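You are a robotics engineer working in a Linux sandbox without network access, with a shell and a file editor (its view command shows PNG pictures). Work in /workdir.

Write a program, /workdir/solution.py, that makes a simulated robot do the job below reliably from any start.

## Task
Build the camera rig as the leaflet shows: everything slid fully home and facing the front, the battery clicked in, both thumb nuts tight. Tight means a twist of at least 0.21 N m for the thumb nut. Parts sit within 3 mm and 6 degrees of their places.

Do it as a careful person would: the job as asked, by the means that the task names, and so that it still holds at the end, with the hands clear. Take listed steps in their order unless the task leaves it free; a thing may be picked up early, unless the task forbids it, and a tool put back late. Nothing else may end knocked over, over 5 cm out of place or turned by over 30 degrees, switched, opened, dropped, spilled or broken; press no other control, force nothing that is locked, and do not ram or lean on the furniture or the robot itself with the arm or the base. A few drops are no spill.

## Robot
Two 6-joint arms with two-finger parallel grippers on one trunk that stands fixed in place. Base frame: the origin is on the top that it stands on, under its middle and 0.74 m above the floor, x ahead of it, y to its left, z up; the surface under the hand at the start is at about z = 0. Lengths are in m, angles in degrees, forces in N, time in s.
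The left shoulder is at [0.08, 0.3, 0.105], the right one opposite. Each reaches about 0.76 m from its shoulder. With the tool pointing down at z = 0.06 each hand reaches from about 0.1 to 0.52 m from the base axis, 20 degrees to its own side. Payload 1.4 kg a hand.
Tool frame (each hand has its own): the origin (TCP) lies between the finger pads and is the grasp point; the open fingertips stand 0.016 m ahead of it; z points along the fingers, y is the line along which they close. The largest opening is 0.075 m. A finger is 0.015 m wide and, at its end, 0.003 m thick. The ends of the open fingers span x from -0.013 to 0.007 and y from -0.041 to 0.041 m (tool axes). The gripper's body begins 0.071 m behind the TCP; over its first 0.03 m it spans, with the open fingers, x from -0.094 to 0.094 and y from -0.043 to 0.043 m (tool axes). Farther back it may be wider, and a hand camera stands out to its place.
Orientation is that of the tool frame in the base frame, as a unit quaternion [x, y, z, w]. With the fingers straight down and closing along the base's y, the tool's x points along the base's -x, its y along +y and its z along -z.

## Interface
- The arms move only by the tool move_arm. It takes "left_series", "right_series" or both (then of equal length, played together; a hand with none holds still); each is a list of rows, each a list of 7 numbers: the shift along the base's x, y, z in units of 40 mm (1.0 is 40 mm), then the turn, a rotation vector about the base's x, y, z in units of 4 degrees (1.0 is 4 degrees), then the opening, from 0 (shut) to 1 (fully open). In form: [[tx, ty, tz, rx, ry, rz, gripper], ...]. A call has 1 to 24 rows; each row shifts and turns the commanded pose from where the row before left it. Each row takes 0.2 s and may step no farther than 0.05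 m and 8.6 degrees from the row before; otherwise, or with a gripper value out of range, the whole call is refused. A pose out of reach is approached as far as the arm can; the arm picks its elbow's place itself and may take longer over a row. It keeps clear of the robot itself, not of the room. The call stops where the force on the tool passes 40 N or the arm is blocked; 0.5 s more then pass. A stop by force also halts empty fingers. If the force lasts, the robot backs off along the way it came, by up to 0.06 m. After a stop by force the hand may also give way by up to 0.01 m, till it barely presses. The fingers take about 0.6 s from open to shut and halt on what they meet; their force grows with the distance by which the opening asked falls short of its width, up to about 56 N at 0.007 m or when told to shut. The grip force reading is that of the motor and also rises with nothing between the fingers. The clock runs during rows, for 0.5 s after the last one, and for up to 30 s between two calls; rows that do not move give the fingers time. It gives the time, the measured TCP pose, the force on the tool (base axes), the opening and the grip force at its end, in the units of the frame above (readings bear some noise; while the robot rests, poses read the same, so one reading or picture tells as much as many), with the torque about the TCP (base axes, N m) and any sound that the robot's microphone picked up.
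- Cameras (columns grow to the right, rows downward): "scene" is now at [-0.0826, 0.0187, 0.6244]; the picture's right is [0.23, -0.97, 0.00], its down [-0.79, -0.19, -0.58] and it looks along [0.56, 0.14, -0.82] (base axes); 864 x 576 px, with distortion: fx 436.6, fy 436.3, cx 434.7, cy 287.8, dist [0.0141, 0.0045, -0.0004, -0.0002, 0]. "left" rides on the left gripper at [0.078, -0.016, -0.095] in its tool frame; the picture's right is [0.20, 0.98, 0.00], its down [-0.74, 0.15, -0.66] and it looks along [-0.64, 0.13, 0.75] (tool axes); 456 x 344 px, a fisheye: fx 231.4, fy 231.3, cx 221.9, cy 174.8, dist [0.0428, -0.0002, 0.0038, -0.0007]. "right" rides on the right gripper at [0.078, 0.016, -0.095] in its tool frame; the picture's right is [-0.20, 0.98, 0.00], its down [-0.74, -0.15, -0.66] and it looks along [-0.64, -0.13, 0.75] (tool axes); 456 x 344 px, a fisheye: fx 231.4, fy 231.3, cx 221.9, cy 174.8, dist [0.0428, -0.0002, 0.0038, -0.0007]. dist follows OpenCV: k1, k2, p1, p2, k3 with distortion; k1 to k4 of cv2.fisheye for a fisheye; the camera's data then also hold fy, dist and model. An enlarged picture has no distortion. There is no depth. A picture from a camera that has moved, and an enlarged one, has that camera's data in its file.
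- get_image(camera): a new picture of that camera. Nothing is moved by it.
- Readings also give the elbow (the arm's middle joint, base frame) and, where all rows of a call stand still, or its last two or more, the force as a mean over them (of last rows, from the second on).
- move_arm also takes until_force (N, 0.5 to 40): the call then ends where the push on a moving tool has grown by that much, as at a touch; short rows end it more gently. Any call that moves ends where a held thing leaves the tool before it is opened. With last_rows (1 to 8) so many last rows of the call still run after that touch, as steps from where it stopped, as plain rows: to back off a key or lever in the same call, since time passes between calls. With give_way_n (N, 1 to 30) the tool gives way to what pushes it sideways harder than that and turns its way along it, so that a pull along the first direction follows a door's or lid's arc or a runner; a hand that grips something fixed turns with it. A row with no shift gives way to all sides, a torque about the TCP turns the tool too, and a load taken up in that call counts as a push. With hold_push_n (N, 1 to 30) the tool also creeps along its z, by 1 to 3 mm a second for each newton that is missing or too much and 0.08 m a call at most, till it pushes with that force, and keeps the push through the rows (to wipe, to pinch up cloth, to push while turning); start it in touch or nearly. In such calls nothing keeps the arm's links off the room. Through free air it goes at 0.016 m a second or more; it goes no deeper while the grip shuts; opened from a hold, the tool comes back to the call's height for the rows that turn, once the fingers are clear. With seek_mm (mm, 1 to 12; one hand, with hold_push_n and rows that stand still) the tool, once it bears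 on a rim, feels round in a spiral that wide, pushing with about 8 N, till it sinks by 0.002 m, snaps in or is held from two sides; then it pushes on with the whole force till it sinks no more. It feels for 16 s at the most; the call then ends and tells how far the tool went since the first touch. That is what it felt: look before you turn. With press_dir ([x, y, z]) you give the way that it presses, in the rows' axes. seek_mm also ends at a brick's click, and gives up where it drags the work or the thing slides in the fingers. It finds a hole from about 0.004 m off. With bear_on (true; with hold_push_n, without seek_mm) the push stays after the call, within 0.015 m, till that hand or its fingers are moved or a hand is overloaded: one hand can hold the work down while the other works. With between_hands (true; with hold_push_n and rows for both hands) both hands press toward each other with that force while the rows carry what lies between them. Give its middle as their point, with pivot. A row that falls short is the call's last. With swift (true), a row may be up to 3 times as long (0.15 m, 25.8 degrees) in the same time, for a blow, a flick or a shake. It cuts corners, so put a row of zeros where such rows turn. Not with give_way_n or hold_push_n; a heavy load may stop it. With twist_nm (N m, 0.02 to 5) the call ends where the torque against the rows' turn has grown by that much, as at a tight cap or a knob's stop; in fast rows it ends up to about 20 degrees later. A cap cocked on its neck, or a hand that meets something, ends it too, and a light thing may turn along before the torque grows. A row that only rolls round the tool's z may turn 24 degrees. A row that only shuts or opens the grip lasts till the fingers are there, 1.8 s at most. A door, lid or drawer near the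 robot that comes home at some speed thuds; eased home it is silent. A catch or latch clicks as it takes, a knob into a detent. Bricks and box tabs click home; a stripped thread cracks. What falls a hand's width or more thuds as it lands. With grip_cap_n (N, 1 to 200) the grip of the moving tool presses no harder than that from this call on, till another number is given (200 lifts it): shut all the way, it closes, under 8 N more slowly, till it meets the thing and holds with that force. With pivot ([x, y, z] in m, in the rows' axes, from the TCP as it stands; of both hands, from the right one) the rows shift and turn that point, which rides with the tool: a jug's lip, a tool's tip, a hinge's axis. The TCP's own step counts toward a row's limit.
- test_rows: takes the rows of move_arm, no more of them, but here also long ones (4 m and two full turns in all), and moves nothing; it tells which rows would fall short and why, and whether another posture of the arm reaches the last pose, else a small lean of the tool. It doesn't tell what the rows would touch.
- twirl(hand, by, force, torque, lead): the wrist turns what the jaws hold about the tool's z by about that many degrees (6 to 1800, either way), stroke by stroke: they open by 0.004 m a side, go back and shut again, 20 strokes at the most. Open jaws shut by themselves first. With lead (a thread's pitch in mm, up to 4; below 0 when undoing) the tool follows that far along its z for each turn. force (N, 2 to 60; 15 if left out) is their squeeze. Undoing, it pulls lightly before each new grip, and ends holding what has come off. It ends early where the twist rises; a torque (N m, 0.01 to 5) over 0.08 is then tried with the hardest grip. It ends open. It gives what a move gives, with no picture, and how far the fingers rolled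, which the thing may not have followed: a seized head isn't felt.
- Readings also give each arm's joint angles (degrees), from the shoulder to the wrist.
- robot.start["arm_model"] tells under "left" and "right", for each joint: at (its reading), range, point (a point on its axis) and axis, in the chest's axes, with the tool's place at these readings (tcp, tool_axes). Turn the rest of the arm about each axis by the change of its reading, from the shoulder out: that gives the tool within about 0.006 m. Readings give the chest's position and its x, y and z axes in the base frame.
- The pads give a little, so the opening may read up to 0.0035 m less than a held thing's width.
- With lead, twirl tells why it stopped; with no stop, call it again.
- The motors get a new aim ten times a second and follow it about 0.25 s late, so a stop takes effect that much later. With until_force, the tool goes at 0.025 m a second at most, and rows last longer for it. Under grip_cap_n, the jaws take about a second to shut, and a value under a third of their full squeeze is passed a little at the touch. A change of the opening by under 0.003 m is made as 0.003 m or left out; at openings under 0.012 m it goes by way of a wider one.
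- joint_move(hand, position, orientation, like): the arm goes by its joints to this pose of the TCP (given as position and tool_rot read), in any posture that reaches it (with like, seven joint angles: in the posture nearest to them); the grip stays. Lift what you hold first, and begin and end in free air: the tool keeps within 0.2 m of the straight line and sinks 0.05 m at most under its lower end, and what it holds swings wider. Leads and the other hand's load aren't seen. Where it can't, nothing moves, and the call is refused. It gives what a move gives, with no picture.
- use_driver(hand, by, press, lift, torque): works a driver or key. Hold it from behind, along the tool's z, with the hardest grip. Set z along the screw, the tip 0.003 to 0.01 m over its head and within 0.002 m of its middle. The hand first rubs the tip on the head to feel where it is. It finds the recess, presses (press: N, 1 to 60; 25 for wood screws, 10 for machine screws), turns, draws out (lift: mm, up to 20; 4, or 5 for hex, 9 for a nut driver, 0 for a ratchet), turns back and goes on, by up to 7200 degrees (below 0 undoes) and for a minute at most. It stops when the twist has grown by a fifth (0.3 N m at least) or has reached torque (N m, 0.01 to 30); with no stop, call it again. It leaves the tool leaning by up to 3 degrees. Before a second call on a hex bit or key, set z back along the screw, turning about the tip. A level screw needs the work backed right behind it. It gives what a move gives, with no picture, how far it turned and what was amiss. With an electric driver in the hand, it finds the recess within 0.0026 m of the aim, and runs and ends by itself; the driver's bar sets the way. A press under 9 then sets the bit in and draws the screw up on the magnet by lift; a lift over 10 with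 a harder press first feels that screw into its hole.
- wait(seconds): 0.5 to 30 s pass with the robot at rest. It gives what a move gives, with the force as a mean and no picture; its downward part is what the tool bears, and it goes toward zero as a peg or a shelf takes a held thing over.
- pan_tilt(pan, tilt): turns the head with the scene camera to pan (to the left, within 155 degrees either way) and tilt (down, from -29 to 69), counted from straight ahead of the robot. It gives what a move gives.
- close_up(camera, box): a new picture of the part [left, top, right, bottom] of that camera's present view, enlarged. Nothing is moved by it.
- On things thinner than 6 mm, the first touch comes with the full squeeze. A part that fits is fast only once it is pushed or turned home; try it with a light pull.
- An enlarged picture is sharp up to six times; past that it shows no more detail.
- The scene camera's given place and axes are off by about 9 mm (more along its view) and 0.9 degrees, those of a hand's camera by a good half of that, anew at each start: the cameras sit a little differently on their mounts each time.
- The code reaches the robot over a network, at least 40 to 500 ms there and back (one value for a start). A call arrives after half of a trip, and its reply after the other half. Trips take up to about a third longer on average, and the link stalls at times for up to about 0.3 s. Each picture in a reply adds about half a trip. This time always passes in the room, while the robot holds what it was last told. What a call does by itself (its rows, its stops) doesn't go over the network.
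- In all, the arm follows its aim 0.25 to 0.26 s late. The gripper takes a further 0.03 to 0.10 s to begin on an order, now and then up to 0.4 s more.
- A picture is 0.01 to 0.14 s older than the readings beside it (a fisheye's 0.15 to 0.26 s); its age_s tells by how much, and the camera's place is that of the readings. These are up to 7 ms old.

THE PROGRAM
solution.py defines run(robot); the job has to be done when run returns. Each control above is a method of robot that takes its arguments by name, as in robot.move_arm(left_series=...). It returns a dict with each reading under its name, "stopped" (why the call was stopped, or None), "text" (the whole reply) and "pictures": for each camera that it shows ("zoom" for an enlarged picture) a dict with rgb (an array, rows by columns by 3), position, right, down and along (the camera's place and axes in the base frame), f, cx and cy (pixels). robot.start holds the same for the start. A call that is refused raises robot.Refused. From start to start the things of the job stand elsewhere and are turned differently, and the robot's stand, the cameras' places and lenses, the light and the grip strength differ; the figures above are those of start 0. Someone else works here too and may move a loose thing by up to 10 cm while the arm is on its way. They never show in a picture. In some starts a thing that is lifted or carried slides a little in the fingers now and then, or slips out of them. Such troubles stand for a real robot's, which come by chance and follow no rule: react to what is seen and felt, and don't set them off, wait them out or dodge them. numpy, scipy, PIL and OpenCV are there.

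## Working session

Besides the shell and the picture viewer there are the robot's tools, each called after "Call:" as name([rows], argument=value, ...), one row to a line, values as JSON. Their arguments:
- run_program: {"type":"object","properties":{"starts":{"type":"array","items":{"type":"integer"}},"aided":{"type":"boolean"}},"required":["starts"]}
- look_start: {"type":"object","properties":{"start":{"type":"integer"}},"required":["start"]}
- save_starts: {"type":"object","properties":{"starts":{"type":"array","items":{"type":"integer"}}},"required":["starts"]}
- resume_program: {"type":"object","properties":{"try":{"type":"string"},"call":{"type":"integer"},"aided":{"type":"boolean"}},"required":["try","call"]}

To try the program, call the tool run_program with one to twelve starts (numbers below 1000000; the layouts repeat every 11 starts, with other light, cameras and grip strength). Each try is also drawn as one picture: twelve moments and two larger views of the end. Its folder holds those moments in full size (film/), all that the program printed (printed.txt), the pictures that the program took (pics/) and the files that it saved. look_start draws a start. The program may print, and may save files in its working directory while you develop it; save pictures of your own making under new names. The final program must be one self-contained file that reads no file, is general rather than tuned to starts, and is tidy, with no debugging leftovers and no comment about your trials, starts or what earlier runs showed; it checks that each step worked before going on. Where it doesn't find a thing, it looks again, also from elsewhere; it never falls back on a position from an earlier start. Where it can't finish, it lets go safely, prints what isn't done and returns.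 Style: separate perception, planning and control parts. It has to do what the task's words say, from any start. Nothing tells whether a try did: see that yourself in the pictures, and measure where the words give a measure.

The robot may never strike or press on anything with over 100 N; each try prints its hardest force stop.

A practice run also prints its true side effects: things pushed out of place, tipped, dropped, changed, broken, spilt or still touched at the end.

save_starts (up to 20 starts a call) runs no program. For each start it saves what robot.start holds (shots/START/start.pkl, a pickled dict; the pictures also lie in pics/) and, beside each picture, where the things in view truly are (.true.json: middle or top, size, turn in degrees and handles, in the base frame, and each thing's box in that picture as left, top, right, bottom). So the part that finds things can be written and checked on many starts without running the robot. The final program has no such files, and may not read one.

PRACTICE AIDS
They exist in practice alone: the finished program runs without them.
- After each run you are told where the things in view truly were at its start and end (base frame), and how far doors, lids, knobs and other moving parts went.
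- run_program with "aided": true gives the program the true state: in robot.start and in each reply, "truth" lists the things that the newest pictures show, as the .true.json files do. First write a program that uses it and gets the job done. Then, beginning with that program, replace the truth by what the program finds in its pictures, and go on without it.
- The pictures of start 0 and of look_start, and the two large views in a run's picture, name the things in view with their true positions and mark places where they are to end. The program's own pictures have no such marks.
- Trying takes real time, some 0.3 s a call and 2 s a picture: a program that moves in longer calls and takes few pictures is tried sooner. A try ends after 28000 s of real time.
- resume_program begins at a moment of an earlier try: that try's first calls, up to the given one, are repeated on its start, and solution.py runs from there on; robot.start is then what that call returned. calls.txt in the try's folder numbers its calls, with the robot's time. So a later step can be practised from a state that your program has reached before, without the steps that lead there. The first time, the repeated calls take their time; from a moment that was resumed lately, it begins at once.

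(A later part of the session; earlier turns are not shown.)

```bash
cd /workdir && cat src/f_xfinder.py src/i_scout.py src/k_job.py
```

```text
# =====================================================================================
# Perception: finding the things that are astray
# =====================================================================================

IN_HOLDER = shift(z=5 * MM)


def resting_turns(kind):
    """The turns in which a thing can lie on the table, but for its symmetries."""
    model, symmetries = MODELS[kind], symmetries_of(kind)[:, :3, :3]
    middle, planes = model.skin(7 * MM).mean((0, 1)), ConvexHull(model.corners).equations
    heights = -(planes[:, :3] @ middle + planes[:, 3])
    downs = []
    for i in np.argsort(heights):
        stable = (planes[:, :3] @ (middle + heights[i] * planes[i, :3]) + planes[:, 3]).max() < 0.3 * MM
        if stable and all((symmetries @ down @ planes[i, :3]).max() < math.cos(20 * DEG) for down in downs):
            downs.append(planes[i, :3])
    return [Rotation.align_vectors([-Z], [down])[0].as_matrix() for down in downs]


def symmetries_of(kind):
    if kind in HANDLINGS:
        return HANDLINGS[kind].symmetries
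    return spins(Z, (0, 0, 0), 2 if kind.endswith("holder") else 1)


def alike(kind, A, B, angle):
    """Whether two poses show a thing in about the same place and way."""
    model = MODELS[kind]
    cosine = (np.trace(A[:3, :3].T @ B[:3, :3] @ symmetries_of(kind)[:, :3, :3], axis1=1, axis2=2).max() - 1) / 2
    return cosine > math.cos(angle) and np.linalg.norm(apply(A, model.centre) - apply(B, model.centre)) < angle * model.radius


def suppose(frame, model, parent, local, shift_mm, yaw_deg, firm):
    """Puts a frame at a pose that is doubtful along the table; a firm one is sure in its height and tilt."""
    tilt = 0.1 if firm else 3.0
    frame.place(parent, local, np.zeros(6))
    frame.loosen(spread_of([shift_mm, shift_mm, 0.15 if firm else 1.5], [tilt, tilt, yaw_deg]),
                 pose(model.centre, frame.pose()[:3, :3].T))


class Trial(NamedTuple):
    """A guess that has been fitted to a picture."""
    body: Body
    guess: Guess
    sighting: Sighting
    evidence: float


class Finder:
    """Guesses from full pictures where things are, and tries the guesses on enlarged ones."""

    PROMISING, CONVINCING, FITTING, SURE = 0.2, 0.2, 0.75, 8.0
    FIELD = np.array([(x, y, 0.02) for x in np.arange(-0.04, 0.85, 0.04) for y in np.arange(-0.84, 0.85, 0.04)])

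    def __init__(self, world):
        self.world, self.patterns = world, {}
        self.probe = Frame(world.belief, None, np.eye(4), np.zeros(6))
        self.unseen = np.ones(len(self.FIELD))

    def within_reach(self, points, slack):
        bases = np.array([arm.kinematics.base for arm in self.world.arms])
        return (np.linalg.norm(points[:, None] - bases, axis=2).min(1) < 0.85 + slack) & (points[:, 0] > -0.1)

    def shape_of(self, body):
        """The name of the model by which a thing is searched."""
        filter_ = self.world.the("filter")
        return "filled_holder" if body.kind == "holder" and filter_.astray and not filter_.tumbled else body.kind

    def patterns_of(self, body):
        shape = self.shape_of(body)
        if (shape, body.tumbled) not in self.patterns:
            if shape not in HANDLINGS:
                poses = [np.eye(4)]
            else:
                poses = [rest(shape, R) for R in (resting_turns(shape) if body.tumbled else HANDLINGS[shape].rests)]
            repeats = [np.isclose(symmetries_of(shape)[:, :3, :3] @ T[2, :3] @ T[2, :3], 1, atol=0.01).sum() for T in poses]
            self.patterns[shape, body.tumbled] = [Pattern(MODELS[shape], T, 360 // count if count < 3 else 1)
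                                                  for T, count in zip(poses, repeats)]
        return self.patterns[shape, body.tumbled]

    def guesses(self, body, view, camera_pose, allowed):
        found = [guess for pattern in self.patterns_of(body) for guess in pattern.search(view, camera_pose, allowed)]
        return sorted(found, key=lambda guess: -guess.score)

    def plausible(self, body, T, camera, eye):
        """Whether a thing could stand at a pose, and would show from an eye."""
        world, model = self.world, MODELS[self.shape_of(body)]
        points = apply(T, model.skin(14 * MM)[:, ::2].reshape(-1, 3))
        if body.kind == "easel":
            stand = apply(inv(T), world.the("stand").centre())
            return T[:3, 1] @ T[:3, 3] > 0 and -0.5 < stand[1] < -0.12 and abs(stand[0]) < 0.3
        for other in world.known():
            if (other.model.distance(apply(inv(other.pose()), points)) < 0).mean() > 0.12:
                return False
        return T[:, 3] @ world.wall > 0.07 and unhidden(world.screens(camera), eye, points).mean() > 0.5

    def try_pose(self, view, camera, model, parent, T, firm):
        suppose(self.probe, model, parent, T, 2.5, 6 if parent is None else 2, firm)
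        return Sighting(self.world, view, camera, self.probe, [(model, np.eye(4))])

    def trials(self, body, view, camera, centre):
        """The fits of the likeliest poses of a thing round a point, and of the best one turned about."""
        shape = self.shape_of(body)
        model, chosen = MODELS[shape], []

        def near(points, slack):
            return np.linalg.norm((points - centre)[:, :2], axis=1) < 0.02 + 0.2 * model.radius + slack

        def add(guess):
            if not any(alike(shape, guess.pose, other.pose, 25 * DEG) for other in chosen):
                chosen.append(guess)

        guesses = self.guesses(body, view, camera.pose(), near)
        for guess in guesses[:200]:
            if guess.score > 0.6 * guesses[0].score and len(chosen) < 3 + 4 * body.tumbled:
                add(guess)
        if chosen:
            middle = pose(apply(chosen[0].pose, model.centre))
            add(chosen[0]._replace(pose=middle @ turn(Z, math.pi) @ inv(middle) @ chosen[0].pose))
        chosen = [guess for guess in chosen if self.plausible(body, guess.pose, camera, camera.pose()[:3, 3])]
        sightings = [self.try_pose(view, camera, model, None, guess.pose, not body.tumbled) for guess in chosen]
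        return [Trial(body, guess, sighting, sighting.evidence) for guess, sighting in zip(chosen, sightings) if sighting.shown]

    def accept(self, trial, rivals):
        world, body = self.world, trial.body
        filled = self.shape_of(body) != body.kind
        suppose(body, body.model, None, trial.guess.pose, 40, 20, not body.tumbled)
        trial.sighting.believe(body)
        body.astray, body.joint = False, None
        body.certainty = min([trial.evidence - rival.evidence for rival in rivals] + [2 * self.SURE])
        world.on_table.append(body.centre()[:2])
        if filled:
            filter_ = world.the("filter")
            filter_.place(body, IN_HOLDER, spread_of([0.7, 0.4, 0.4], [0.7, 0.3, 0.5]))
            filter_.attach(None)
            filter_.astray, filter_.certainty = False, body.certainty

    def examine(self, camera, bodies, centre, bias=None):
        """Decides by an enlarged picture which of some things stands at a point, and how.

        A bias is a pose and the evidence that there is for it already.
        """
        view = self.world.picture(camera, centre, max(body.model.radius for body in bodies) + 0.025)
        trials = [trial for body in bodies for trial in self.trials(body, view, camera, centre)]
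        if bias is not None:
            trials = [trial._replace(evidence=trial.evidence + bias[1] * alike(trial.body.kind, trial.guess.pose, bias[0], 45 * DEG))
                      for trial in trials]
        best = max(trials, key=lambda trial: trial.evidence, default=None)
        if best is None or best.guess.score < self.CONVINCING or best.sighting.score < self.FITTING:
            return False
        self.accept(best, [trial for trial in trials if trial.body is not best.body
                           or not alike(best.body.kind, trial.guess.pose, best.guess.pose, 45 * DEG)])
        return True

    def reconsider(self, camera, body):
        """Weighs once more which way a thing faces."""
        body.astray = True
        self.examine(camera, [body], body.centre(), (body.pose(), body.certainty))
        body.astray = False

    def recall(self, camera, body):
        """Looks for a missed thing where it was, farther home on its host, and for the filter in its holder."""
        places = [(body.parent, body.local)]
        if body.joint is not None:
            places += [(body.parent, body.joint.at(short * MM)) for short in {0, body.joint.last_stretch}]
        if body.kind == "filter" and not self.world.the("holder").astray:
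            places.append((self.world.the("holder"), IN_HOLDER))
        best = None
        for parent, local in places:
            centre = apply(local if parent is None else parent.pose() @ local, body.model.centre)
            if camera is self.world.scene or camera.sees(centre, 30):
                view = self.world.picture(camera, centre, body.model.radius + 0.025)
                sighting = self.try_pose(view, camera, body.model, parent, local, not body.tumbled)
                if sighting.shown and sighting.score > 0.85 and (best is None or sighting.evidence > best[0].evidence):
                    best = sighting, parent, local
        if best is not None:
            suppose(body, body.model, *best[1:], 5, 5, not body.tumbled)
            best[0].believe(body)
            body.attach(None if body.joint is None else body.parent)
            body.astray = False

    def search(self, camera, shots, bodies):
        """Searches full pictures, each given with its camera's pose, for some missed things."""
        for body in bodies:
            if body.was_seen():
                self.recall(camera, body)
        leads = [(guess, body.kind, T[:3, 3]) for body in {body.kind: body for body in bodies if body.astray}.values()
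                 for view, T in shots for guess in self.guesses(body, view, T, self.within_reach)[:100]
                 if guess.score > self.PROMISING]
        leads.sort(key=lambda lead: (lead[1] != "stand", lead[1] != "easel", -lead[0].score))
        centres = np.array([apply(guess.pose, MODELS[kind].centre) for guess, kind, _ in leads]).reshape(-1, 3)
        open_, failures = np.ones(len(leads), bool), dict.fromkeys(INVENTORY, 0)
        for i, (guess, kind, eye) in enumerate(leads):
            wanted = {body.kind: body for body in bodies if body.astray}
            if not (open_[i] and kind in wanted and failures[kind] < 3):
                continue
            close = np.linalg.norm((centres - centres[i])[:, :2], axis=1) < 0.015 + 0.2 * MODELS[kind].radius
            kinds = {leads[j][1] for j in np.flatnonzero(close & open_) if leads[j][0].score > 0.6 * guess.score}
            open_ &= ~(close & np.array([lead[1] == kind and np.array_equal(lead[2], eye) for lead in leads]))
            if self.plausible(wanted[kind], guess.pose, camera, eye):
                open_ &= ~(close & np.array([lead[1] in kinds for lead in leads]))
                failures[kind] += not self.examine(camera, [wanted[other] for other in sorted(kinds & set(wanted))], centres[i])
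        for view, T in shots:
            local = apply(inv(T), self.FIELD)
            shown = view.shows(view.project(local), 15) & (local[:, 2] > 0.05)
            shown &= np.linalg.norm(local, axis=1) < 2.3 * T[2, 3]
            self.unseen[shown & unhidden(self.world.screens(camera), T[:3, 3], self.FIELD)] *= 0.15

    def check(self, view, camera, bodies):
        """Refines things by a full picture; those that neither it nor an enlarged one shows in their places are missed."""
        for body in bodies:
            if camera.sees(body.centre(), 20) and not body.astray:
                sighting = self.world.observe(view, camera, body)
                if sighting.shown and not sighting.good and sighting.length > 3 * body.model.radius:
                    sighting = self.world.look_at(camera, body)
                    if sighting.shown and not sighting.good:
                        self.world.lose(body)

    def prospects(self):
        """How likely each point of the field is to show something that is missed."""
        world, likely = self.world, np.zeros(len(self.FIELD))
        for body in world.missing():
            middle, width = (body.centre(), 0.1) if body.was_seen() else (world.the("stand").centre(), 0.45)
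            likely += 1 / (1 + (np.linalg.norm((self.FIELD - middle)[:, :2], axis=1) / width) ** 8)
        for body in world.known():
            likely *= body.model.box_distance(apply(inv(body.pose()), self.FIELD * [1, 1, 0])) > 0.01
        return likely * self.unseen * self.within_reach(self.FIELD, 0) * (self.FIELD @ world.wall[:3] + world.wall[3] > 0.15)


# =====================================================================================
# Control: looking about
# =====================================================================================

class Scout:
    """Moves the head and the hands' cameras about to find the things and to check on them."""

    CAUTIOUS = ((0.06, 0.13), (0.035, 0.12), (0.02, 0.1))

    def __init__(self, world, drivers):
        self.world, self.drivers, self.finder = world, drivers, Finder(world)

    def survey(self, bodies, tilt=52):
        world = self.world
        self.finder.search(world.scene, [(world.turn_head(pan, tilt), world.scene.pose()) for pan in (45, -45, 0)], bodies)

    def go_to_lookout(self, lookouts):
        """Brings a hand to the best of some lookouts that it can get to."""
        for arm, q in lookouts[:4]:
            driver = self.drivers.use(arm)
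            driver.opening = WIDEST
            if driver.way_to(q, self.CAUTIOUS) is not None:
                driver.travel(q, self.CAUTIOUS)
                return arm
        return None

    def look_at(self, body, arms, distance, gap, earlier):
        """Brings a hand to where its camera sees a thing well, from a new side."""
        points = apply(body.pose(), body.model.skin(14 * MM)[:, 0])
        arm = self.go_to_lookout(plan_lookout(self.world, arms, points, np.ones(len(points)), distance, gap, body, earlier))
        if arm is not None:
            earlier.append(arm.camera.pose()[:3, 3])
        return arm

    def look_round(self, arm, view, reach=0.5):
        """Checks the things on the table that a hand's camera shows, and searches for those that are missed."""
        world, camera = self.world, arm.camera
        distances = {body: np.linalg.norm(body.centre() - camera.pose()[:3, 3]) for body in world.known()
                     if body.parent is None and body.kind != "easel"}
        self.finder.check(view, camera, [body for body in sorted(distances, key=distances.get) if distances[body] < reach])
        if world.missing():
            self.finder.search(camera, [(view, camera.pose())], world.missing())

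    def calibrate(self, arm):
        """Learns an arm's errors from how its camera sees the stand and the things round it."""
        world, stand, earlier, fitted = self.world, self.world.the("stand"), [], 0
        for _ in range(6):
            if self.look_at(stand, [arm], 0.45, 0.07 if fitted == 0 else 0.05, earlier) is None:
                continue
            view = world.picture(arm.camera)
            sighting = Sighting(world, view, arm.camera, stand, stand.pieces())
            if sighting.score > 0.75 and sighting.length > 0.6:
                sighting.believe(stand)
                self.look_round(arm, view)
                fitted += 1
                if fitted == 2:
                    break
        if not fitted:
            raise Trouble(f"the {arm.hand} hand's camera does not find the stand")

    def start(self):
        """Gets to know the cameras, the arms and the table."""
        world = self.world
        for side, arm in zip((1, -1), world.arms):
            world.find_mount(arm)
            world.look(world.scene, [world.plates], np.array([0.06, side * 0.23, 0]), 0.07)
        landmarks = [world.the("stand"), world.the("easel")]
        self.survey(landmarks, 48)
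        for driver in self.drivers.values():
            driver.withdraw(0.07 * Z)
        if landmarks[0].astray:
            self.survey([body for body in landmarks if body.astray], 42)
        for driver in self.drivers.values():
            driver.park(self.CAUTIOUS)
        self.survey(world.missing())
        if landmarks[0].astray:
            raise Trouble("the stand is not to be seen")
        for arm in world.arms:
            self.calibrate(arm)

    def find_missing(self, rounds):
        """Looks from place after place till nothing is missed."""
        world, earlier = self.world, []
        for round_ in range(rounds):
            if not world.missing():
                break
            if round_ == 5:
                self.finder.unseen[:] = 1
                for body in world.missing():
                    body.tumbled = body.kind in HANDLINGS
            if round_ % 4 == 1:
                self.survey(world.missing())
                continue
            lookouts = plan_lookout(world, world.arms, Finder.FIELD, self.finder.prospects() + 1e-9, 0.45, 0.05, None, earlier[-2:])
            arm = self.go_to_lookout(lookouts)
            if arm is not None:
                earlier.append(arm.camera.pose()[:3, 3])
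                self.look_round(arm, world.picture(arm.camera))
        self.finder.unseen[:] = 1

    def overlook(self, body, hold):
        """Looks from above a grasp at a thing and its neighbours; tells whether all is as it was planned for."""
        world, arm, driver = self.world, hold.arm, self.drivers.use(hold.arm)
        before = {other: other.pose() for other in world.known() if np.linalg.norm(other.centre() - body.centre()) < 0.2}
        tool = body.pose() @ hold.tool() @ shift(z=-0.05)
        driver.opening = WIDEST
        driver.travel(plan_overlook(driver.space(), tool))
        self.look_round(arm, world.picture(arm.camera), 0.35)
        earlier = [arm.camera.pose()[:3, 3]]
        for attempt in range(3):
            if body.astray or body.certainty > Finder.SURE:
                break
            looker = self.look_at(body, world.arms, 0.3, 0.03, earlier) if attempt else arm
            if looker is not None:
                self.finder.reconsider(looker.camera, body)
        body.certainty = 2 * Finder.SURE
        gaps = np.array([pose_gap(T, other.pose()) for other, T in before.items()])
        return not any(other.astray for other in before) and (gaps < [8 * MM, 8 * DEG]).all()


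# =====================================================================================
# The job
# =====================================================================================

class Job:
    """Goes through the leaflet's steps; a step that fails is cleared up and tried anew."""

    ATTEMPTS = 6

    def __init__(self, robot):
        self.world = World(robot)
        self.drivers = Drivers(self.world)
        self.scout = Scout(self.world, self.drivers)
        self.handler = Handler(self.world, self.drivers, self.scout)
        self.fitting, self.done = None, []

    def persist(self, action, attempts):
        """Tells whether an action worked in one of so many attempts."""
        for _ in range(attempts):
            try:
                action()
                return True
            except (Trouble, self.world.robot.Refused, ValueError) as trouble:
                print(f"Setback: {trouble}.")
                self.world.setbacks += 1
        return False

    def part_for(self, joint):
        """The thing that is in a joint already, or else the nearest one that is free."""
        seat = apply(self.world.the(joint.host).pose(), np.array(joint.seat) * MM)
        parts = [body for body in self.world.bodies
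                 if body.kind == joint.kind and (body.joint is None or body.joint.name == joint.name)]
        return min(parts, key=lambda body: (body.joint is None, body.grasp is None, body.astray,
                                            np.linalg.norm(body.centre() - seat)))

    def clear_up(self, keep):
        """Frees the hands after a setback; a part that was on its way to its seat may be kept in hand."""
        fitting, self.fitting = self.fitting, None
        if fitting is not None:
            fitting.body.setbacks += 1
            keep = keep and fitting.arm is not None and (fitting.body.setbacks % 2 == 1 or fitting.body.kind == "filter")
            if fitting.arm is not None and fitting.arm.load is fitting.body:
                fitting.break_off()
        for arm in self.world.arms:
            if arm.load is not None and not arm.load.grasp.fills(arm.width):
                self.handler.give_up_lost(arm)
            if arm.load is None:
                self.handler.get_clear(arm)
        for arm in self.world.arms:
            if arm.load is not None and not (keep and fitting is not None):
                self.handler.set_down(arm)

    def fit(self, joint, tolerance):
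        world = self.world
        if self.fitting is not None or any(arm.load is not None for arm in world.arms):
            self.clear_up(keep=True)
        if all(arm.load is None for arm in world.arms):
            self.scout.find_missing(12 if self.part_for(joint).astray or world.the(joint.host).astray else 3)
        body, host = self.part_for(joint), world.the(joint.host)
        if body.astray or host.astray:
            raise Trouble(f"the {(body if body.astray else host).kind} is not to be found")
        self.fitting = Fitting(self.handler, joint, body, host)
        self.fitting.run(tolerance)
        self.fitting = None

    def build(self):
        for joint in JOINTS:
            if joint.name not in self.done:
                if not self.persist(lambda: self.fit(joint, 1.5 * MM), self.ATTEMPTS):
                    return
                self.done.append(joint.name)

    def withdraw(self):
        self.clear_up(keep=False)
        for driver in self.drivers.values():
            driver.park()

    def run(self):
        if self.persist(self.scout.start, 2):
            self.build()
        self.persist(self.withdraw, 3)
        undone = [joint.name for joint in JOINTS if joint.name not in self.done]
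        print("Not done: " + ", ".join(undone) + "." if undone else "The rig is built.")


def run(robot):
    Job(robot).run()
```

```bash
cd /workdir && wc -c src/*.py && cat src/f_world.py
```

```text
  8021 src/a_geometry.py
 12492 src/b_solids.py
  7485 src/c_models.py
 14076 src/d_vision.py
  8668 src/d_wsearch.py
  9192 src/e_belief.py
 13787 src/f_world.py
 12740 src/f_xfinder.py
  7353 src/g_paths.py
 27283 src/h_grasps.py
  3302 src/h_looks.py
 11790 src/i_control.py
  5803 src/i_scout.py
 20260 src/j_skills.py
  3820 src/k_job.py
166072 total


# =====================================================================================
# Perception: the arms, the cameras and the things, kept up to date by looking
# =====================================================================================

WIDEST = 0.075
INVENTORY = ("stand", "easel", "holder", "filter", "camera", "battery", "hood", "grip", "grip", "bar", "nut", "nut",
             "light", "microphone", "windshield")


def tool_reading(reply, hand):
    return pose(reply[hand + "_position"], Rotation.from_quat(reply[hand + "_tool_rot"]).as_matrix())


class Camera(Frame):
    """A camera on its mount; `wide` is a full picture of it, which tells its lens."""

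    def __init__(self, belief, name, parent, local, deviations, wide):
        super().__init__(belief, parent, local, deviations)
        self.name, self.wide = name, wide

    def pixels(self, points):
        return self.wide.project(apply(inv(self.pose()), points))

    def sees(self, point, border=10):
        return apply(inv(self.pose()), point)[2] > 0.03 and bool(self.wide.shows(self.pixels(point), border))

    def window(self, centre, radius):
        """The box in the full picture round a ball, or None if that takes about the whole picture."""
        size = self.wide.size
        pixels = self.pixels(centre + radius * np.vstack([self.pose()[:3, :2].T, -self.pose()[:3, :2].T]))
        shape = size / size[1] if self.name == "scene" else np.ones(2)
        half = max((np.ptp(pixels, axis=0) / shape).max(), size[1] / 7) * shape / 2
        if half[1] > 0.42 * size[1]:
            return None
        middle = np.clip((pixels.min(0) + pixels.max(0)) / 2, half + 1, size - half - 1)
        return [int(round(v)) for v in (*(middle - half), *(middle + half))]


class Arm:
    """What is known of one arm. Its readings place the TCP best in the middle of its field, pointing down."""

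    ZEROED_AT = np.array([0, 25, 75, 80, 0, 0]) * DEG

    def __init__(self, belief, hand, start):
        self.hand, self.kinematics = hand, Kinematics(hand, start["arm_model"][hand])
        reading = tool_reading(start, hand)
        self.q, self.width, self.load = self.kinematics.solve(reading)[0], start[hand + "_gripper_width"], None
        self.links = Links(belief, self.kinematics, self.ZEROED_AT)
        self.tool = Slack(belief, self.links)
        self.tool.expect(None, self.kinematics.tool(self.ZEROED_AT), spread_of(2.5, 90))
        self.links.read(self.q)
        wide = View(start["pictures"][hand], hand)
        self.camera = Camera(belief, hand, self.tool, inv(reading) @ wide.given, spread_of(np.array([4, 4, 7]), 0.35), wide)

    def read(self, reply):
        q = self.kinematics.measure(reply[self.hand + "_joint angles"], tool_reading(reply, self.hand))
        self.tool.fade(stride(self.q, q))
        self.links.read(q)
        self.q, self.width = q, reply[self.hand + "_gripper_width"]

    def true_tool(self, q):
        """Where the tool truly is at these readings."""
        return self.links.footing() @ self.kinematics.tool(q + self.links.bends(q)) @ self.tool.local

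    def posture_for(self, T, rough=False):
        """The readings at which the tool truly has this pose, and their room to the joints' ends."""
        q, room = self.kinematics.solve(inv(self.links.footing()) @ T @ inv(self.tool.local))
        q = q - (self.links.errors[:6] if rough else self.links.bends(q))
        return q, np.minimum(room, np.minimum(q - self.kinematics.low, self.kinematics.high - q).min(-1))

    def tool_for(self, T):
        """The tool's pose that gives the load this pose."""
        return T @ inv(self.load.local)

    def folded(self, swing=110):
        """The posture in which the arm is drawn in, swung so many degrees to its own side."""
        return np.array([-self.kinematics.sign * swing, -25, 100, 75, 0, 0]) * DEG

    def hand_pieces(self, width):
        """Fingers and palm in the tool's axes."""
        return [(finger, shift(y=side * width / 2)) for side, finger in zip(SIDES, FINGERS)] + [(PALMS[self.hand], np.eye(4))]

    def link_piece(self, q):
        rods = [Drum(a / MM, b / MM, radius / MM, WHITE, drawn=False)
                for (a, b), radius in zip(self.kinematics.limbs(q), Kinematics.LIMB_RADII)]
        return Model(rods), inv(self.kinematics.tool(q))

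    def fingers(self):
        return self.hand_pieces(self.width)[:2]

    def pieces(self):
        return self.hand_pieces(self.width) + [self.link_piece(self.q)]


class Sighting:
    """How well a frame's models fit one picture, and what that tells of its pose."""

    def __init__(self, world, view, camera, frame, pieces, leeway=0.0):
        self.camera, self.seen = camera, frame.pose_in(camera)
        belief, eye = world.belief, camera.pose()
        corners = np.vstack([apply(local, model.corners) for model, local in pieces])
        centre, radius = corners.mean(0), np.linalg.norm(np.ptp(corners, axis=0)) / 2
        self.floor, self.leeway = scatter(spread_of(0.3, 0.3 * MM / radius / DEG), pose(centre)), leeway
        slopes = frame.slopes(camera)
        prior = slopes @ belief.covariance @ slopes.T + self.floor + leeway
        follow = belief.covariance @ slopes.T @ np.linalg.inv(prior)
        stray = 2.5 * math.sqrt(np.trace(prior[:3, :3]))
        others = [(other.pose(), other.slopes(None) @ follow, parts)
                  for other, parts in world.in_line(camera, frame, apply(frame.pose(), centre), radius + stray)]
        eye_follows = camera.slopes(None) @ follow

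        def place(x):
            moved = eye @ twist_pose(eye_follows @ x)
            own = moved @ self.seen @ twist_pose(x)
            poses = [own @ local for _, local in pieces]
            for T, follows, parts in others:
                T = T @ twist_pose(follows @ x)
                poses += [T @ local for _, local in parts]
            return [moved], poses

        models = [model for model, _ in pieces + [part for *_, parts in others for part in parts]]
        fit = Fit([view], models, range(len(pieces)), place, prior).run(searches=1 + (stray > 3 * MM) + (stray > 0.02))
        self.fit, self.score, self.length = fit, fit.score, sum(fit.length.values())
        self.shown = self.length > min(0.03, 1.5 * radius)
        self.good = self.shown and self.score > 0.5
        self.evidence = (self.score - 0.65) * self.length / (6 * MM)
        sharpness = np.linalg.inv(fit.covariance)
        self.information, self.pull = sharpness - fit.prior, sharpness @ fit.x

    def beats(self, other):
        """Whether this fit, which had more leeway, is clearly the better one."""
        return self.good and self.score > max(0.7, other.score + 0.06 + 0.008 / self.length) and self.length > 0.6 * other.length

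    def believe(self, frame):
        frame.belief.covariance[frame.slots, frame.slots] += self.leeway
        blur = np.linalg.inv(np.eye(6) + self.information @ self.floor)
        frame.belief.update(frame, self.camera, self.seen, blur @ self.information, blur @ self.pull)


class World:
    """Everything on the table."""

    def __init__(self, robot):
        self.robot, self.belief, self.setbacks = robot, Belief(), 0
        self.arms = [Arm(self.belief, hand, robot.start) for hand in HANDS]
        self.bodies = [Body(self.belief, kind, shift(z=-2), np.zeros(6)) for kind in INVENTORY]
        self.on_table = [arm.kinematics.base[:2] for arm in self.arms]
        wide = View(robot.start["pictures"]["scene"], "scene")
        self.neck = Frame(self.belief, None, wide.given, spread_of(0.3, 0.04))
        self.scene = Camera(self.belief, "scene", self.neck, np.eye(4), spread_of(np.array([6, 6, 12]), 0.7), wide)
        self.plates = Body(self.belief, "plates", np.eye(4), spread_of(0.3, 0.03))

    @property
    def wall(self):
        """A plane just behind the easel, past which no arm goes."""
        easel = self.the("easel")
        T = easel.pose() if easel.was_seen() else flat_pose(0.8, 0, -math.pi / 2)
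        return np.append(-T[:3, 1], T[:3, 1] @ T[:3, 3] + 0.2)

    def the(self, kind):
        return next(body for body in self.bodies if body.kind == kind)

    def known(self):
        return [body for body in self.bodies if not body.astray]

    def missing(self):
        return [body for body in self.bodies if body.astray]

    def lose(self, body):
        """Marks a thing as missed; the filter and its holder go together."""
        pair = self.the("filter"), self.the("holder")
        together = body in pair and not pair[0].tumbled and np.linalg.norm(pair[0].centre() - pair[1].centre()) < 0.04
        for missed in pair if together else [body]:
            missed.astray = True

    def read(self, reply):
        for arm in self.arms:
            arm.read(reply)

    def loose(self):
        return [body for body in self.known() if body.kind in HANDLINGS and body.parent is None]

    def other(self, arm):
        return next(other for other in self.arms if other is not arm)

    def things(self, without=()):
        return [(POLE, np.eye(4))] + [(body.model, body.pose()) for body in self.bodies if body not in without]

    def obstacles(self, arm, without=()):
        """Models and poses of all that an arm has to keep off."""
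        other = self.other(arm)
        return self.things([arm.load, *without]) + [(model, other.tool.pose() @ local) for model, local in other.pieces()]

    def obstacles_when_parked(self, arm, without):
        """The same once the other arm is folded away."""
        other = self.other(arm)
        model, local = other.link_piece(other.folded())
        return self.things(without) + [(model, other.true_tool(other.folded()) @ local)]

    def family(self, body):
        """A thing and all that it is fitted on, from the stand up."""
        return (self.family(body.parent) if body.parent in self.bodies else []) + [body]

    def in_view(self, camera):
        """The frames, with their pieces, that a camera may show."""
        groups = [(body, body.pieces()) for body in self.known()]
        groups += [(self.plates, [(POLE, np.eye(4))])] * (camera is not self.scene)
        return groups + [(arm.tool, arm.fingers() if camera is arm.camera else arm.pieces()) for arm in self.arms]

    def screens(self, camera, without=None):
        """Models and poses of all that may hide something from a camera."""
        return [(model, frame.pose() @ local) for frame, pieces in self.in_view(camera) if frame is not without
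                for model, local in pieces]

    def in_line(self, camera, frame, centre, radius):
        """The frames, with their pieces, that a camera sees before or behind a ball."""
        eye = camera.pose()[:3, 3]

        def cone(point, size):
            return unit(point - eye), math.asin(min(1.0, size / np.linalg.norm(point - eye)))

        axis, angle = cone(centre, radius)
        for other, pieces in self.in_view(camera):
            cones = [cone(apply(other.pose() @ local, model.centre), model.radius) for model, local in pieces]
            near = [piece for piece, (way, width) in zip(pieces, cones)
                    if width > 1.5 or math.acos(np.clip(way @ axis, -1, 1)) < angle + width]
            if near and other is not frame:
                yield other, near

    def turn_head(self, pan, tilt):
        self.read(self.robot.pan_tilt(pan=float(np.clip(pan, -150, 150)), tilt=float(np.clip(tilt, -25, 68))))
        self.scene.wide = self.picture(self.scene)
        self.neck.place(None, self.scene.wide.given, spread_of(0.3, 0.04))
        return self.scene.wide

    def face(self, point):
        way = point - self.scene.pose()[:3, 3]
        return self.turn_head(math.atan2(point[1], point[0]) / DEG, math.atan2(-way[2], math.hypot(*way[:2])) / DEG)

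    def picture(self, camera, centre=None, radius=None):
        """A new picture: the full one, or a ball enlarged."""
        if camera is self.scene and centre is not None and not camera.sees(centre, 70):
            self.face(centre)
        window = None if centre is None else camera.window(centre, radius)
        if window is None:
            return View(self.robot.get_image(camera=camera.name)["pictures"][camera.name], camera.name)
        return View(self.robot.close_up(camera=camera.name, box=window)["pictures"]["zoom"], camera.name)

    def observe(self, view, camera, body):
        """Refines a thing by a picture; where it does not fit well, it may have moved a little."""
        best = Sighting(self, view, camera, body, body.pieces())
        for factor, enough in ((1.0, 1.0 if body.grasp is None else 1.2), (6.0, 0.75)):
            if best.shown and best.score < enough:
                wider = Sighting(self, view, camera, body, body.pieces(), factor * body.play())
                best = wider if wider.beats(best) else best
        if best.good:
            best.believe(body)
        return best

    def look(self, camera, bodies, centre=None, radius=None):
        """Takes one picture and refines these bodies by it, one after the other."""
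        view = self.picture(camera, centre, radius)
        return {body: self.observe(view, camera, body) for body in bodies}

    def look_at(self, camera, body, along=()):
        stray = 2.5 * math.sqrt(np.linalg.eigvalsh(body.doubt(camera)[:3, :3])[-1])
        return self.look(camera, [body, *along], body.centre(), body.model.radius + stray + 8 * MM)[body]

    def find_mount(self, arm):
        """Learns where a hand's camera sits from the open fingers that it shows."""
        view = self.picture(arm.camera, apply(arm.tool.pose(), [-0.005, 0, 0]), 0.058)
        sighting = Sighting(self, view, arm.camera, arm.tool, arm.fingers())
        if sighting.good:
            sighting.believe(arm.tool)
        return sighting.good
```

```bash
cd /workdir && cat src/j_skills.py
```

```text
# =====================================================================================
# Control: taking, passing and putting down
# =====================================================================================

class Handler:
    """Takes things, passes them from hand to hand and puts them down."""

    def __init__(self, world, drivers, scout):
        self.world, self.drivers, self.scout = world, drivers, scout

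    def opening_for(self, body, hold):
        """The widest useful opening that the things round a grasp allow."""
        world, arm = self.world, hold.arm
        q = arm.posture_for(body.pose() @ hold.tool())[0][None]
        openings = [min(hold.grasp.width() + room * MM, WIDEST) for room in (24, 18, 12)]
        gaps = [Space(arm, world.obstacles(arm, [body]), world.wall, opening).clearance(q, 6 * MM)[0] for opening in openings]
        return next(opening for opening, gap in zip(openings, gaps) if gap > gaps[-1] - MM)

    def reach(self, body, hold, opening, tolerance=1.5 * MM):
        """Brings the open fingers round a thing, steering by the hand's camera."""
        arm, driver = hold.arm, self.drivers[hold.arm]

        def aim(back):
            return body.pose() @ hold.tool() @ shift(z=-back)

        driver.opening = opening
        driver.travel(driver.first_free([aim(back) for back in (0.05, 0.04, 0.03)]))
        for back in (0.02, 0.0):
            body.loosen(spread_of([0.5, 0.5, 0.1], [0.1, 0.1, 0.5]), body.level_axes())
            if not self.world.look_at(arm.camera, body).good:
                self.world.lose(body)
                raise Trouble(f"the {body.kind} is not where it was")
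            driver.glide(aim(back), 6 * MM)
        for _ in range(2):
            if pose_gap(arm.tool.pose(), aim(0))[0] > tolerance:
                driver.glide(aim(0))

    def seize(self, body, hold):
        self.drivers[hold.arm].shut(HANDLINGS[body.kind].squeeze)
        if not hold.grasp.fills(hold.arm.width):
            raise Trouble(f"the fingers have missed the {body.kind}")

    def take(self, body, hold):
        """The thing now rides in the fingers, which have centred it."""
        arm, grasp = hold.arm, hold.grasp
        body.relabel(hold.symmetry)
        body.attach(arm.tool)
        arm.load, body.grasp = body, grasp
        body.loosen(spread_of([0.7, 3, 0.7], np.array([3, 2, 3]) * (1 + 3 * grasp.skewed)), grasp.pads())
        body.expect(arm.tool, inv(grasp.tool), spread_of([50, 0.3, 50], np.array([1, 50, 1]) * (1 + 20 * grasp.skewed)), grasp.pads())

    def check_load(self, arm):
        """Looks how the load lies in the fingers."""
        body = arm.load
        if not (self.world.look_at(arm.camera, body).good or self.world.look_at(self.world.scene, body).good):
            raise Trouble(f"the {body.kind} does not lie in the fingers as it should")

    def pick(self, body, hold):
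        driver = self.drivers.use(hold.arm)
        self.reach(body, hold, self.opening_for(body, hold))
        lift = lift_of(hold.arm, body.kind, body.pose())
        self.seize(body, hold)
        self.take(body, hold)
        driver.withdraw(lift)
        self.check_load(hold.arm)

    def open_hand(self, arm, parent, room=12 * MM):
        """Opens the fingers; the load stays on a parent from now on."""
        body, opening = arm.load, arm.load.grasp.width() + room
        body.attach(parent)
        arm.load = body.grasp = None
        self.drivers[arm].open(opening)

    def back_off(self, arm):
        self.drivers[arm].withdraw(-0.035 * arm.tool.pose()[:3, 2])

    def put(self, arm, goal):
        driver, body = self.drivers[arm], arm.load
        driver.travel(driver.posture(arm.tool_for(pose(lift_of(arm, body.kind, goal)) @ goal)))
        self.check_load(arm)
        self.world.look_at(self.world.scene, body)
        driver.glide(arm.tool_for(shift(z=5 * MM) @ goal))
        driver.glide(arm.tool_for(shift(z=-2 * MM) @ goal), 2.5 * MM, free=False)
        driver.press([arm.q], -1.5 * Z, apply(body.local, body.model.centre))
        driver.relax()
        self.open_hand(arm, None)
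        body.loosen(spread_of(2, 3), body.level_axes())
        body.expect(None, goal, spread_of([50, 50, 0.2], [0.2, 0.2, 50]), body.level_axes())
        self.back_off(arm)
        if not self.world.look_at(arm.camera, body).good:
            body.astray = body.tumbled = True
            raise Trouble(f"the {body.kind} does not stand as it was put down")

    def set_down(self, arm):
        """Puts the load on a free spot, or the filter back in its holder."""
        self.drivers.use(arm)
        goal = plan_set_down(self.world, arm)
        if goal is None:
            raise Trouble(f"there is no place to put the {arm.load.kind} down")
        self.put(arm, goal)

    def give_up_lost(self, arm):
        """Opens fingers that have lost their load, which may lie in any way below them."""
        body = arm.load
        self.open_hand(arm, None)
        body.local = shift(z=-apply(body.pose(), body.model.corners)[:, 2].min()) @ body.local
        body.astray, body.tumbled, body.joint = True, True, None

    def get_clear(self, arm):
        """Opens an empty hand and draws it back from whatever it is close to."""
        driver = self.drivers[arm]
        if driver.opening == 0:
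            driver.relax()
            driver.open(arm.width + 0.016)
        if driver.space().clearance(arm.q[None])[0] < 0.015:
            self.back_off(arm)

    def hand_over(self, giver, goal, taker):
        body, driver = giver.load, self.drivers[giver]
        driver.travel(driver.posture(giver.tool_for(goal)))
        self.check_load(giver)
        self.world.look_at(self.world.scene, body)
        self.reach(body, taker, min(taker.grasp.width() + PASSING_ROOM, WIDEST), MM)
        self.seize(body, taker)
        self.open_hand(giver, None, PASSING_ROOM)
        self.take(body, taker)
        self.back_off(giver)
        driver.park()
        self.check_load(taker.arm)

    def fetch(self, body, joint, host):
        """Gets a thing into a hand that can fit it; its axes are then those that it will have in its seat."""
        for _ in range(10):
            if body.astray:
                raise Trouble(f"the {body.kind} is not where it was")
            leg = plan_leg(self.world, body, joint, host)
            if leg is None:
                raise Trouble(f"no grasp takes the {body.kind} to its seat")
            if not self.scout.overlook(leg.body, leg.pick):
                self.scout.find_missing(4)
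                continue
            self.pick(leg.body, leg.pick)
            if leg.taker is not None:
                self.hand_over(leg.pick.arm, leg.goal, leg.taker)
            elif leg.goal is not None:
                self.put(leg.pick.arm, leg.goal)
            if leg.seat_symmetry is not None:
                body.relabel(inv(leg.seat_symmetry))
                return (leg.taker or leg.pick).arm
        raise Trouble(f"the {body.kind} does not come into a fitting grasp")


# =====================================================================================
# Control: fitting a thing to its host
# =====================================================================================

class Fitting:
    """One step of the leaflet."""

    DITHERS = [(0, 0), (0, 0), *[(radius * math.cos(2.4 * i), radius * math.sin(2.4 * i))
                                 for i, radius in enumerate(np.linspace(0.7, 2.0, 12) * MM)]]
    LATCH_FORCES = (27, 33, 39, 45, 52)
    PITCH, TIGHT = 1.25 * MM, 0.25

    def __init__(self, handler, joint, body, host):
        self.handler, self.world, self.joint, self.body, self.host = handler, handler.world, joint, body, host
        self.tips, self.stop = np.array(joint.tips) * MM, joint.last_stretch * MM
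        self.arm = self.driver = None

    def misfit(self):
        """How far the thing is short of its seat, how far beside its way, and by how much it is turned."""
        handling, centre, T = HANDLINGS[self.body.kind], self.body.model.centre, self.body.pose_in(self.host)
        error = inv(self.joint.at(0)) @ T @ self.joint.symmetry_toward(T)
        offset, turned = apply(error, centre) - centre, rotvec(error[:3, :3])
        return (-offset @ self.joint.way, np.linalg.norm(np.cross(offset, self.joint.way)),
                np.linalg.norm(turned - handling.round * (turned @ handling.round)))

    def short(self):
        return self.misfit()[0]

    def engaged(self):
        short, beside, turned = self.misfit()
        return -4 * MM < short < (self.joint.travel - 3) * MM and beside < 4 * MM and turned < 8 * DEG

    def seated(self, tolerance):
        short, beside, turned = self.misfit()
        return self.engaged() and short < tolerance and beside < 3 * MM and turned < 6 * DEG

    def aim(self, T):
        """The tool's pose that gives the thing a pose on its host."""
        return self.arm.tool_for(self.host.pose() @ T)

    def work_with(self, arm):
        self.arm, self.driver = arm, self.handler.drivers.use(arm)

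    def study(self, radius):
        """Looks at the thing's tips and at its host, with the hand's camera and from the head."""
        bodies = self.world.family(self.host) + [self.body]
        for tip in self.tips if np.ptp(self.tips) > 0.1 else [self.tips.mean(0)]:
            for camera in (self.arm.camera, self.world.scene):
                self.world.look(camera, bodies, apply(self.body.pose(), tip), radius)

    def inspect(self, cameras):
        """Looks how the thing sits now that it has been let go."""
        body = self.body
        body.loosen(spread_of(0.8 + 1.5 * np.abs(self.joint.way), 1.5), pose(body.model.centre))
        sightings = [self.world.look(camera, self.world.family(body), body.centre(), body.model.radius + 0.03)[body]
                     for camera in cameras]
        if not any(sighting.good for sighting in sightings):
            body.astray = body.tumbled = True
            raise Trouble(f"the {self.joint.name} is not to be seen in its place")

    def approach(self):
        self.driver.travel(self.driver.first_free([self.aim(self.joint.entry(gap)) for gap in (0.022, 0.016, 0.01)]))
        self.handler.check_load(self.arm)
        self.world.look(self.arm.camera, self.world.family(self.host) + [self.body])
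        self.study(0.06)
        self.driver.glide(self.aim(self.joint.entry(6 * MM)), 5 * MM)
        self.study(0.04)

    def push(self, postures, force, down=1.0):
        """Moves on while pushing along the way; a foot in a shoe is held down as well."""
        way = self.host.pose()[:3, :3] @ self.joint.way
        self.driver.press(postures, force * way - self.joint.shoe * down * Z, apply(self.body.local, self.tips.mean(0)))

    def slide_to(self, short, down=1.0):
        self.push(self.driver.line(self.aim(self.joint.at(short)), 3.5 * MM), 0.5 + 0.4 * down * self.joint.shoe, down)

    def wiggle(self, force, down=1.0):
        middle = pose(apply(self.body.local, self.tips.mean(0)))
        angle = min(2 * DEG, 1.5 * MM / (np.ptp(self.tips[:, 0]) / 2 + MM))
        tools = [self.arm.tool.pose() @ middle @ turn(axis, side * angle) @ inv(middle)
                 for axis in self.body.local[:3, :3].T for side in (1, 1, -1, -1, 0)]
        self.push(self.driver.postures_near(tools), force, down)

    def try_mouth(self, dither, attempt):
        """Lines the tips up just before the host and tries once whether they go in."""
        joint, driver, travel = self.joint, self.driver, self.joint.travel * MM
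        onward = -Z if joint.shoe else joint.way
        hover = pose(dither[0] * X + dither[1] * np.cross(onward, X) * (not joint.shoe)) @ joint.entry(2.5 * MM)

        def misses():
            return apply(self.body.pose_in(self.host), self.tips) - apply(hover, self.tips)

        goal, inside = driver.posture(np.array([self.aim(hover), self.aim(pose(8 * MM * onward) @ hover)]))
        driver.home_in(goal, inside, lambda: np.linalg.norm(np.cross(misses(), onward), axis=1).max(),
                       (1.0 if joint.shoe else 0.45) * MM)
        depth = (4.5 if joint.shoe else 8.5) * MM - misses().mean(0) @ onward
        driver.carry_on(np.outer(np.linspace(0, depth / (8 * MM), 6)[1:], inside - goal))
        if not joint.shoe:
            return self.short() < travel - 3 * MM
        down = min(1.5 + attempt, 6)
        self.slide_to(travel - 0.011, down)
        if self.short() > travel - 7 * MM:
            self.wiggle(joint.forces[0], down)
        return self.short() < travel - 6 * MM

    def enter(self):
        for attempt, dither in enumerate(self.DITHERS[:7 if self.joint.shoe else None]):
            if self.try_mouth(dither, attempt):
                return
            if attempt % 3 == 0:
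                self.study(0.04)
                if self.short() < (self.joint.travel - (7 if self.joint.shoe else 4)) * MM:
                    return
            self.draw_out(5 * MM)
            if attempt % 3 == 1:
                self.handler.check_load(self.arm)
                self.study(0.04)
        raise Trouble(f"the {self.joint.name} does not go in")

    def draw_out(self, gap):
        """Takes the thing back the way that it came."""
        stops = [self.joint.at(self.joint.travel * MM)] * self.joint.shoe + [self.joint.entry(gap)]
        for T in stops:
            self.driver.glide(self.aim(T), 4 * MM, free=False)

    def advance(self):
        """Slides the thing on till it is home; where it sticks, it is rocked and pushed harder."""
        forces = list(self.joint.forces)
        while forces and self.short() > self.stop + MM:
            before = self.short()
            step = min(before - self.stop + 2 * MM, 0.025 if self.joint.way[2] else 0.012)
            self.slide_to(before - step)
            if before - self.short() < 0.35 * step and self.short() > self.stop + MM:
                self.wiggle(forces.pop(0))
        self.push([self.arm.q] * 2, self.joint.forces[0])
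        self.driver.relax()

    def drive_home(self):
        body = self.body
        for _ in range(3):
            self.advance()
            body.loosen(0.2 * np.sqrt(np.diag(body.play())))
            self.world.look(self.arm.camera, self.world.family(self.host) + [body], body.centre(), body.model.radius + 0.02)
            if self.short() < self.stop + 2 * MM:
                break
        if self.short() > self.stop + 5 * MM:
            raise Trouble(f"the {self.joint.name} sticks on its way")
        self.release()
        self.inspect([self.arm.camera, self.world.scene])

    def release(self):
        self.handler.open_hand(self.arm, self.host)
        self.body.joint = self.joint
        self.handler.back_off(self.arm)

    def regrasp(self):
        hold = plan_regrasp(self.world, self.body, self.joint, self.host)
        if hold is None:
            raise Trouble(f"no grasp reaches the {self.joint.name} where it sits")
        self.body.relabel(self.joint.symmetry_toward(self.body.pose_in(self.host)))
        self.work_with(hold.arm)
        self.handler.reach(self.body, hold, self.handler.opening_for(self.body, hold))
        self.handler.seize(self.body, hold)
        self.handler.take(self.body, hold)
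        self.body.relabel(inv(hold.symmetry))

    def click(self):
        """Presses the thing into its latch with the shut fingers."""
        def top():
            return apply(self.body.pose(), self.body.model.high * Z)

        def aim(height):
            return pose(top() + height * Z, rotation) @ pose(-FINGERTIP)

        plan = plan_press(self.world, self.body, top())
        if plan is None:
            raise Trouble(f"no finger reaches the {self.joint.name}")
        arm, rotation = plan
        self.work_with(arm)
        driver = self.driver
        driver.travel(driver.posture(aim(0.02)))
        self.world.look(arm.camera, self.world.family(self.body), self.body.centre(), 0.05)
        driver.shut(20)
        driver.glide(aim(5 * MM), 5 * MM)
        driver.glide(aim(-MM), 2 * MM, free=False)
        driver.heard = ""
        for force in self.LATCH_FORCES:
            driver.press([arm.q] * 2, -force * Z, FINGERTIP, 4 if force == self.LATCH_FORCES[0] else 1)
            if "snap" in driver.heard or "click" in driver.heard:
                break
        driver.relax(5)
        driver.withdraw(0.03 * Z)
        driver.open(WIDEST)
        self.body.nudge(np.concatenate([-self.short() * Z / 2, np.zeros(3)]))
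        self.body.loosen(spread_of([0, 0, 5], 0))
        self.inspect([arm.camera, self.world.scene])

    def twist(self, axis):
        """The torque about an upright axis that the tool reads."""
        return (self.driver.moment + np.cross(self.arm.tool.pose()[:3, 3] - axis[:3, 3], self.driver.force))[2]

    def tighten(self):
        """Turns the nut down stroke by stroke, till two strokes running meet the torque."""
        def axis():
            return self.host.pose() @ self.joint.at(max(0.0, self.short()))

        def arc():
            return self.driver.posture(np.array([axis() @ turn(Z, angle) @ grasp.tool for angle in angles]))

        def stroke(down):
            postures = arc()
            self.driver.press([*postures[1:], postures[-1]], -down * Z, grasp.pinch.contact())
            return self.twist(axis())

        body, plan = self.body, plan_stroke(self.world, self.body, axis())
        if plan is None:
            raise Trouble(f"no hand can turn the {self.joint.name}")
        arm, grasp, angles = plan
        self.work_with(arm)
        hold = Hold(arm, grasp, inv(body.pose()) @ axis() @ turn(Z, angles[0]))
        self.handler.reach(body, hold, STROKE_OPENING)
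        idle, sinking, met = stroke(0.0), self.PITCH * np.ptp(angles) / (2 * math.pi), 0
        for count in range(int(2 * self.stop / sinking) + 4):
            self.driver.follow(arc()[-2::-1])
            if count % 3 == 0:
                body.loosen(spread_of([0.2, 0.2, 0.6], 0.3))
                self.world.look(arm.camera, [self.host, self.world.the("bar"), body], body.centre(), 0.04)
            self.handler.seize(body, hold)
            met = met + 1 if stroke(1.0) - idle > self.TIGHT else 0
            self.driver.relax()
            self.driver.open(STROKE_OPENING)
            body.nudge(np.concatenate([-np.clip(self.short(), 0, sinking) * Z, np.zeros(3)]))
            if met == 2:
                break
        self.handler.back_off(arm)
        self.inspect([arm.camera, self.world.scene])
        if met < 2:
            raise Trouble(f"the {self.joint.name} does not get tight")

    def break_off(self):
        """Leaves the thing on its host if it is well in, or else takes it back out."""
        short, beside, _ = self.misfit()
        self.driver.relax()
        if self.engaged() and (short < 0.6 * self.joint.travel * MM or not self.body.grasp.fills(self.arm.width)):
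            self.release()
            self.inspect([self.arm.camera, self.world.scene])
        elif short < (self.joint.travel + 10) * MM and beside < 0.015 and self.body.grasp.fills(self.arm.width):
            self.draw_out(0.015)

    def run(self, tolerance):
        """Does what is still to do of the step."""
        if not self.engaged():
            holder = next((arm for arm in self.world.arms if arm.load is self.body), None)
            self.work_with(holder or self.handler.fetch(self.body, self.joint, self.host))
            self.approach()
            self.enter()
            self.drive_home()
        if self.engaged() and self.short() > (self.stop + 4 * MM if self.stop else tolerance):
            self.regrasp()
            self.drive_home()
            tolerance = 3 * MM
        if self.engaged() and self.joint.kind == "battery" and self.short() > tolerance:
            self.click()
        if self.engaged() and self.joint.kind == "nut":
            self.tighten()
            tolerance = 3 * MM
        if not self.seated(tolerance):
            raise Trouble(f"the {self.joint.name} does not sit as it should")
        self.body.expect(self.host, self.joint.at(0) @ inv(self.joint.symmetry_toward(self.body.pose_in(self.host))),
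                         spread_of(0.7, 1.5 + 90 * np.abs(HANDLINGS[self.body.kind].round)), pose(self.body.model.centre))
```

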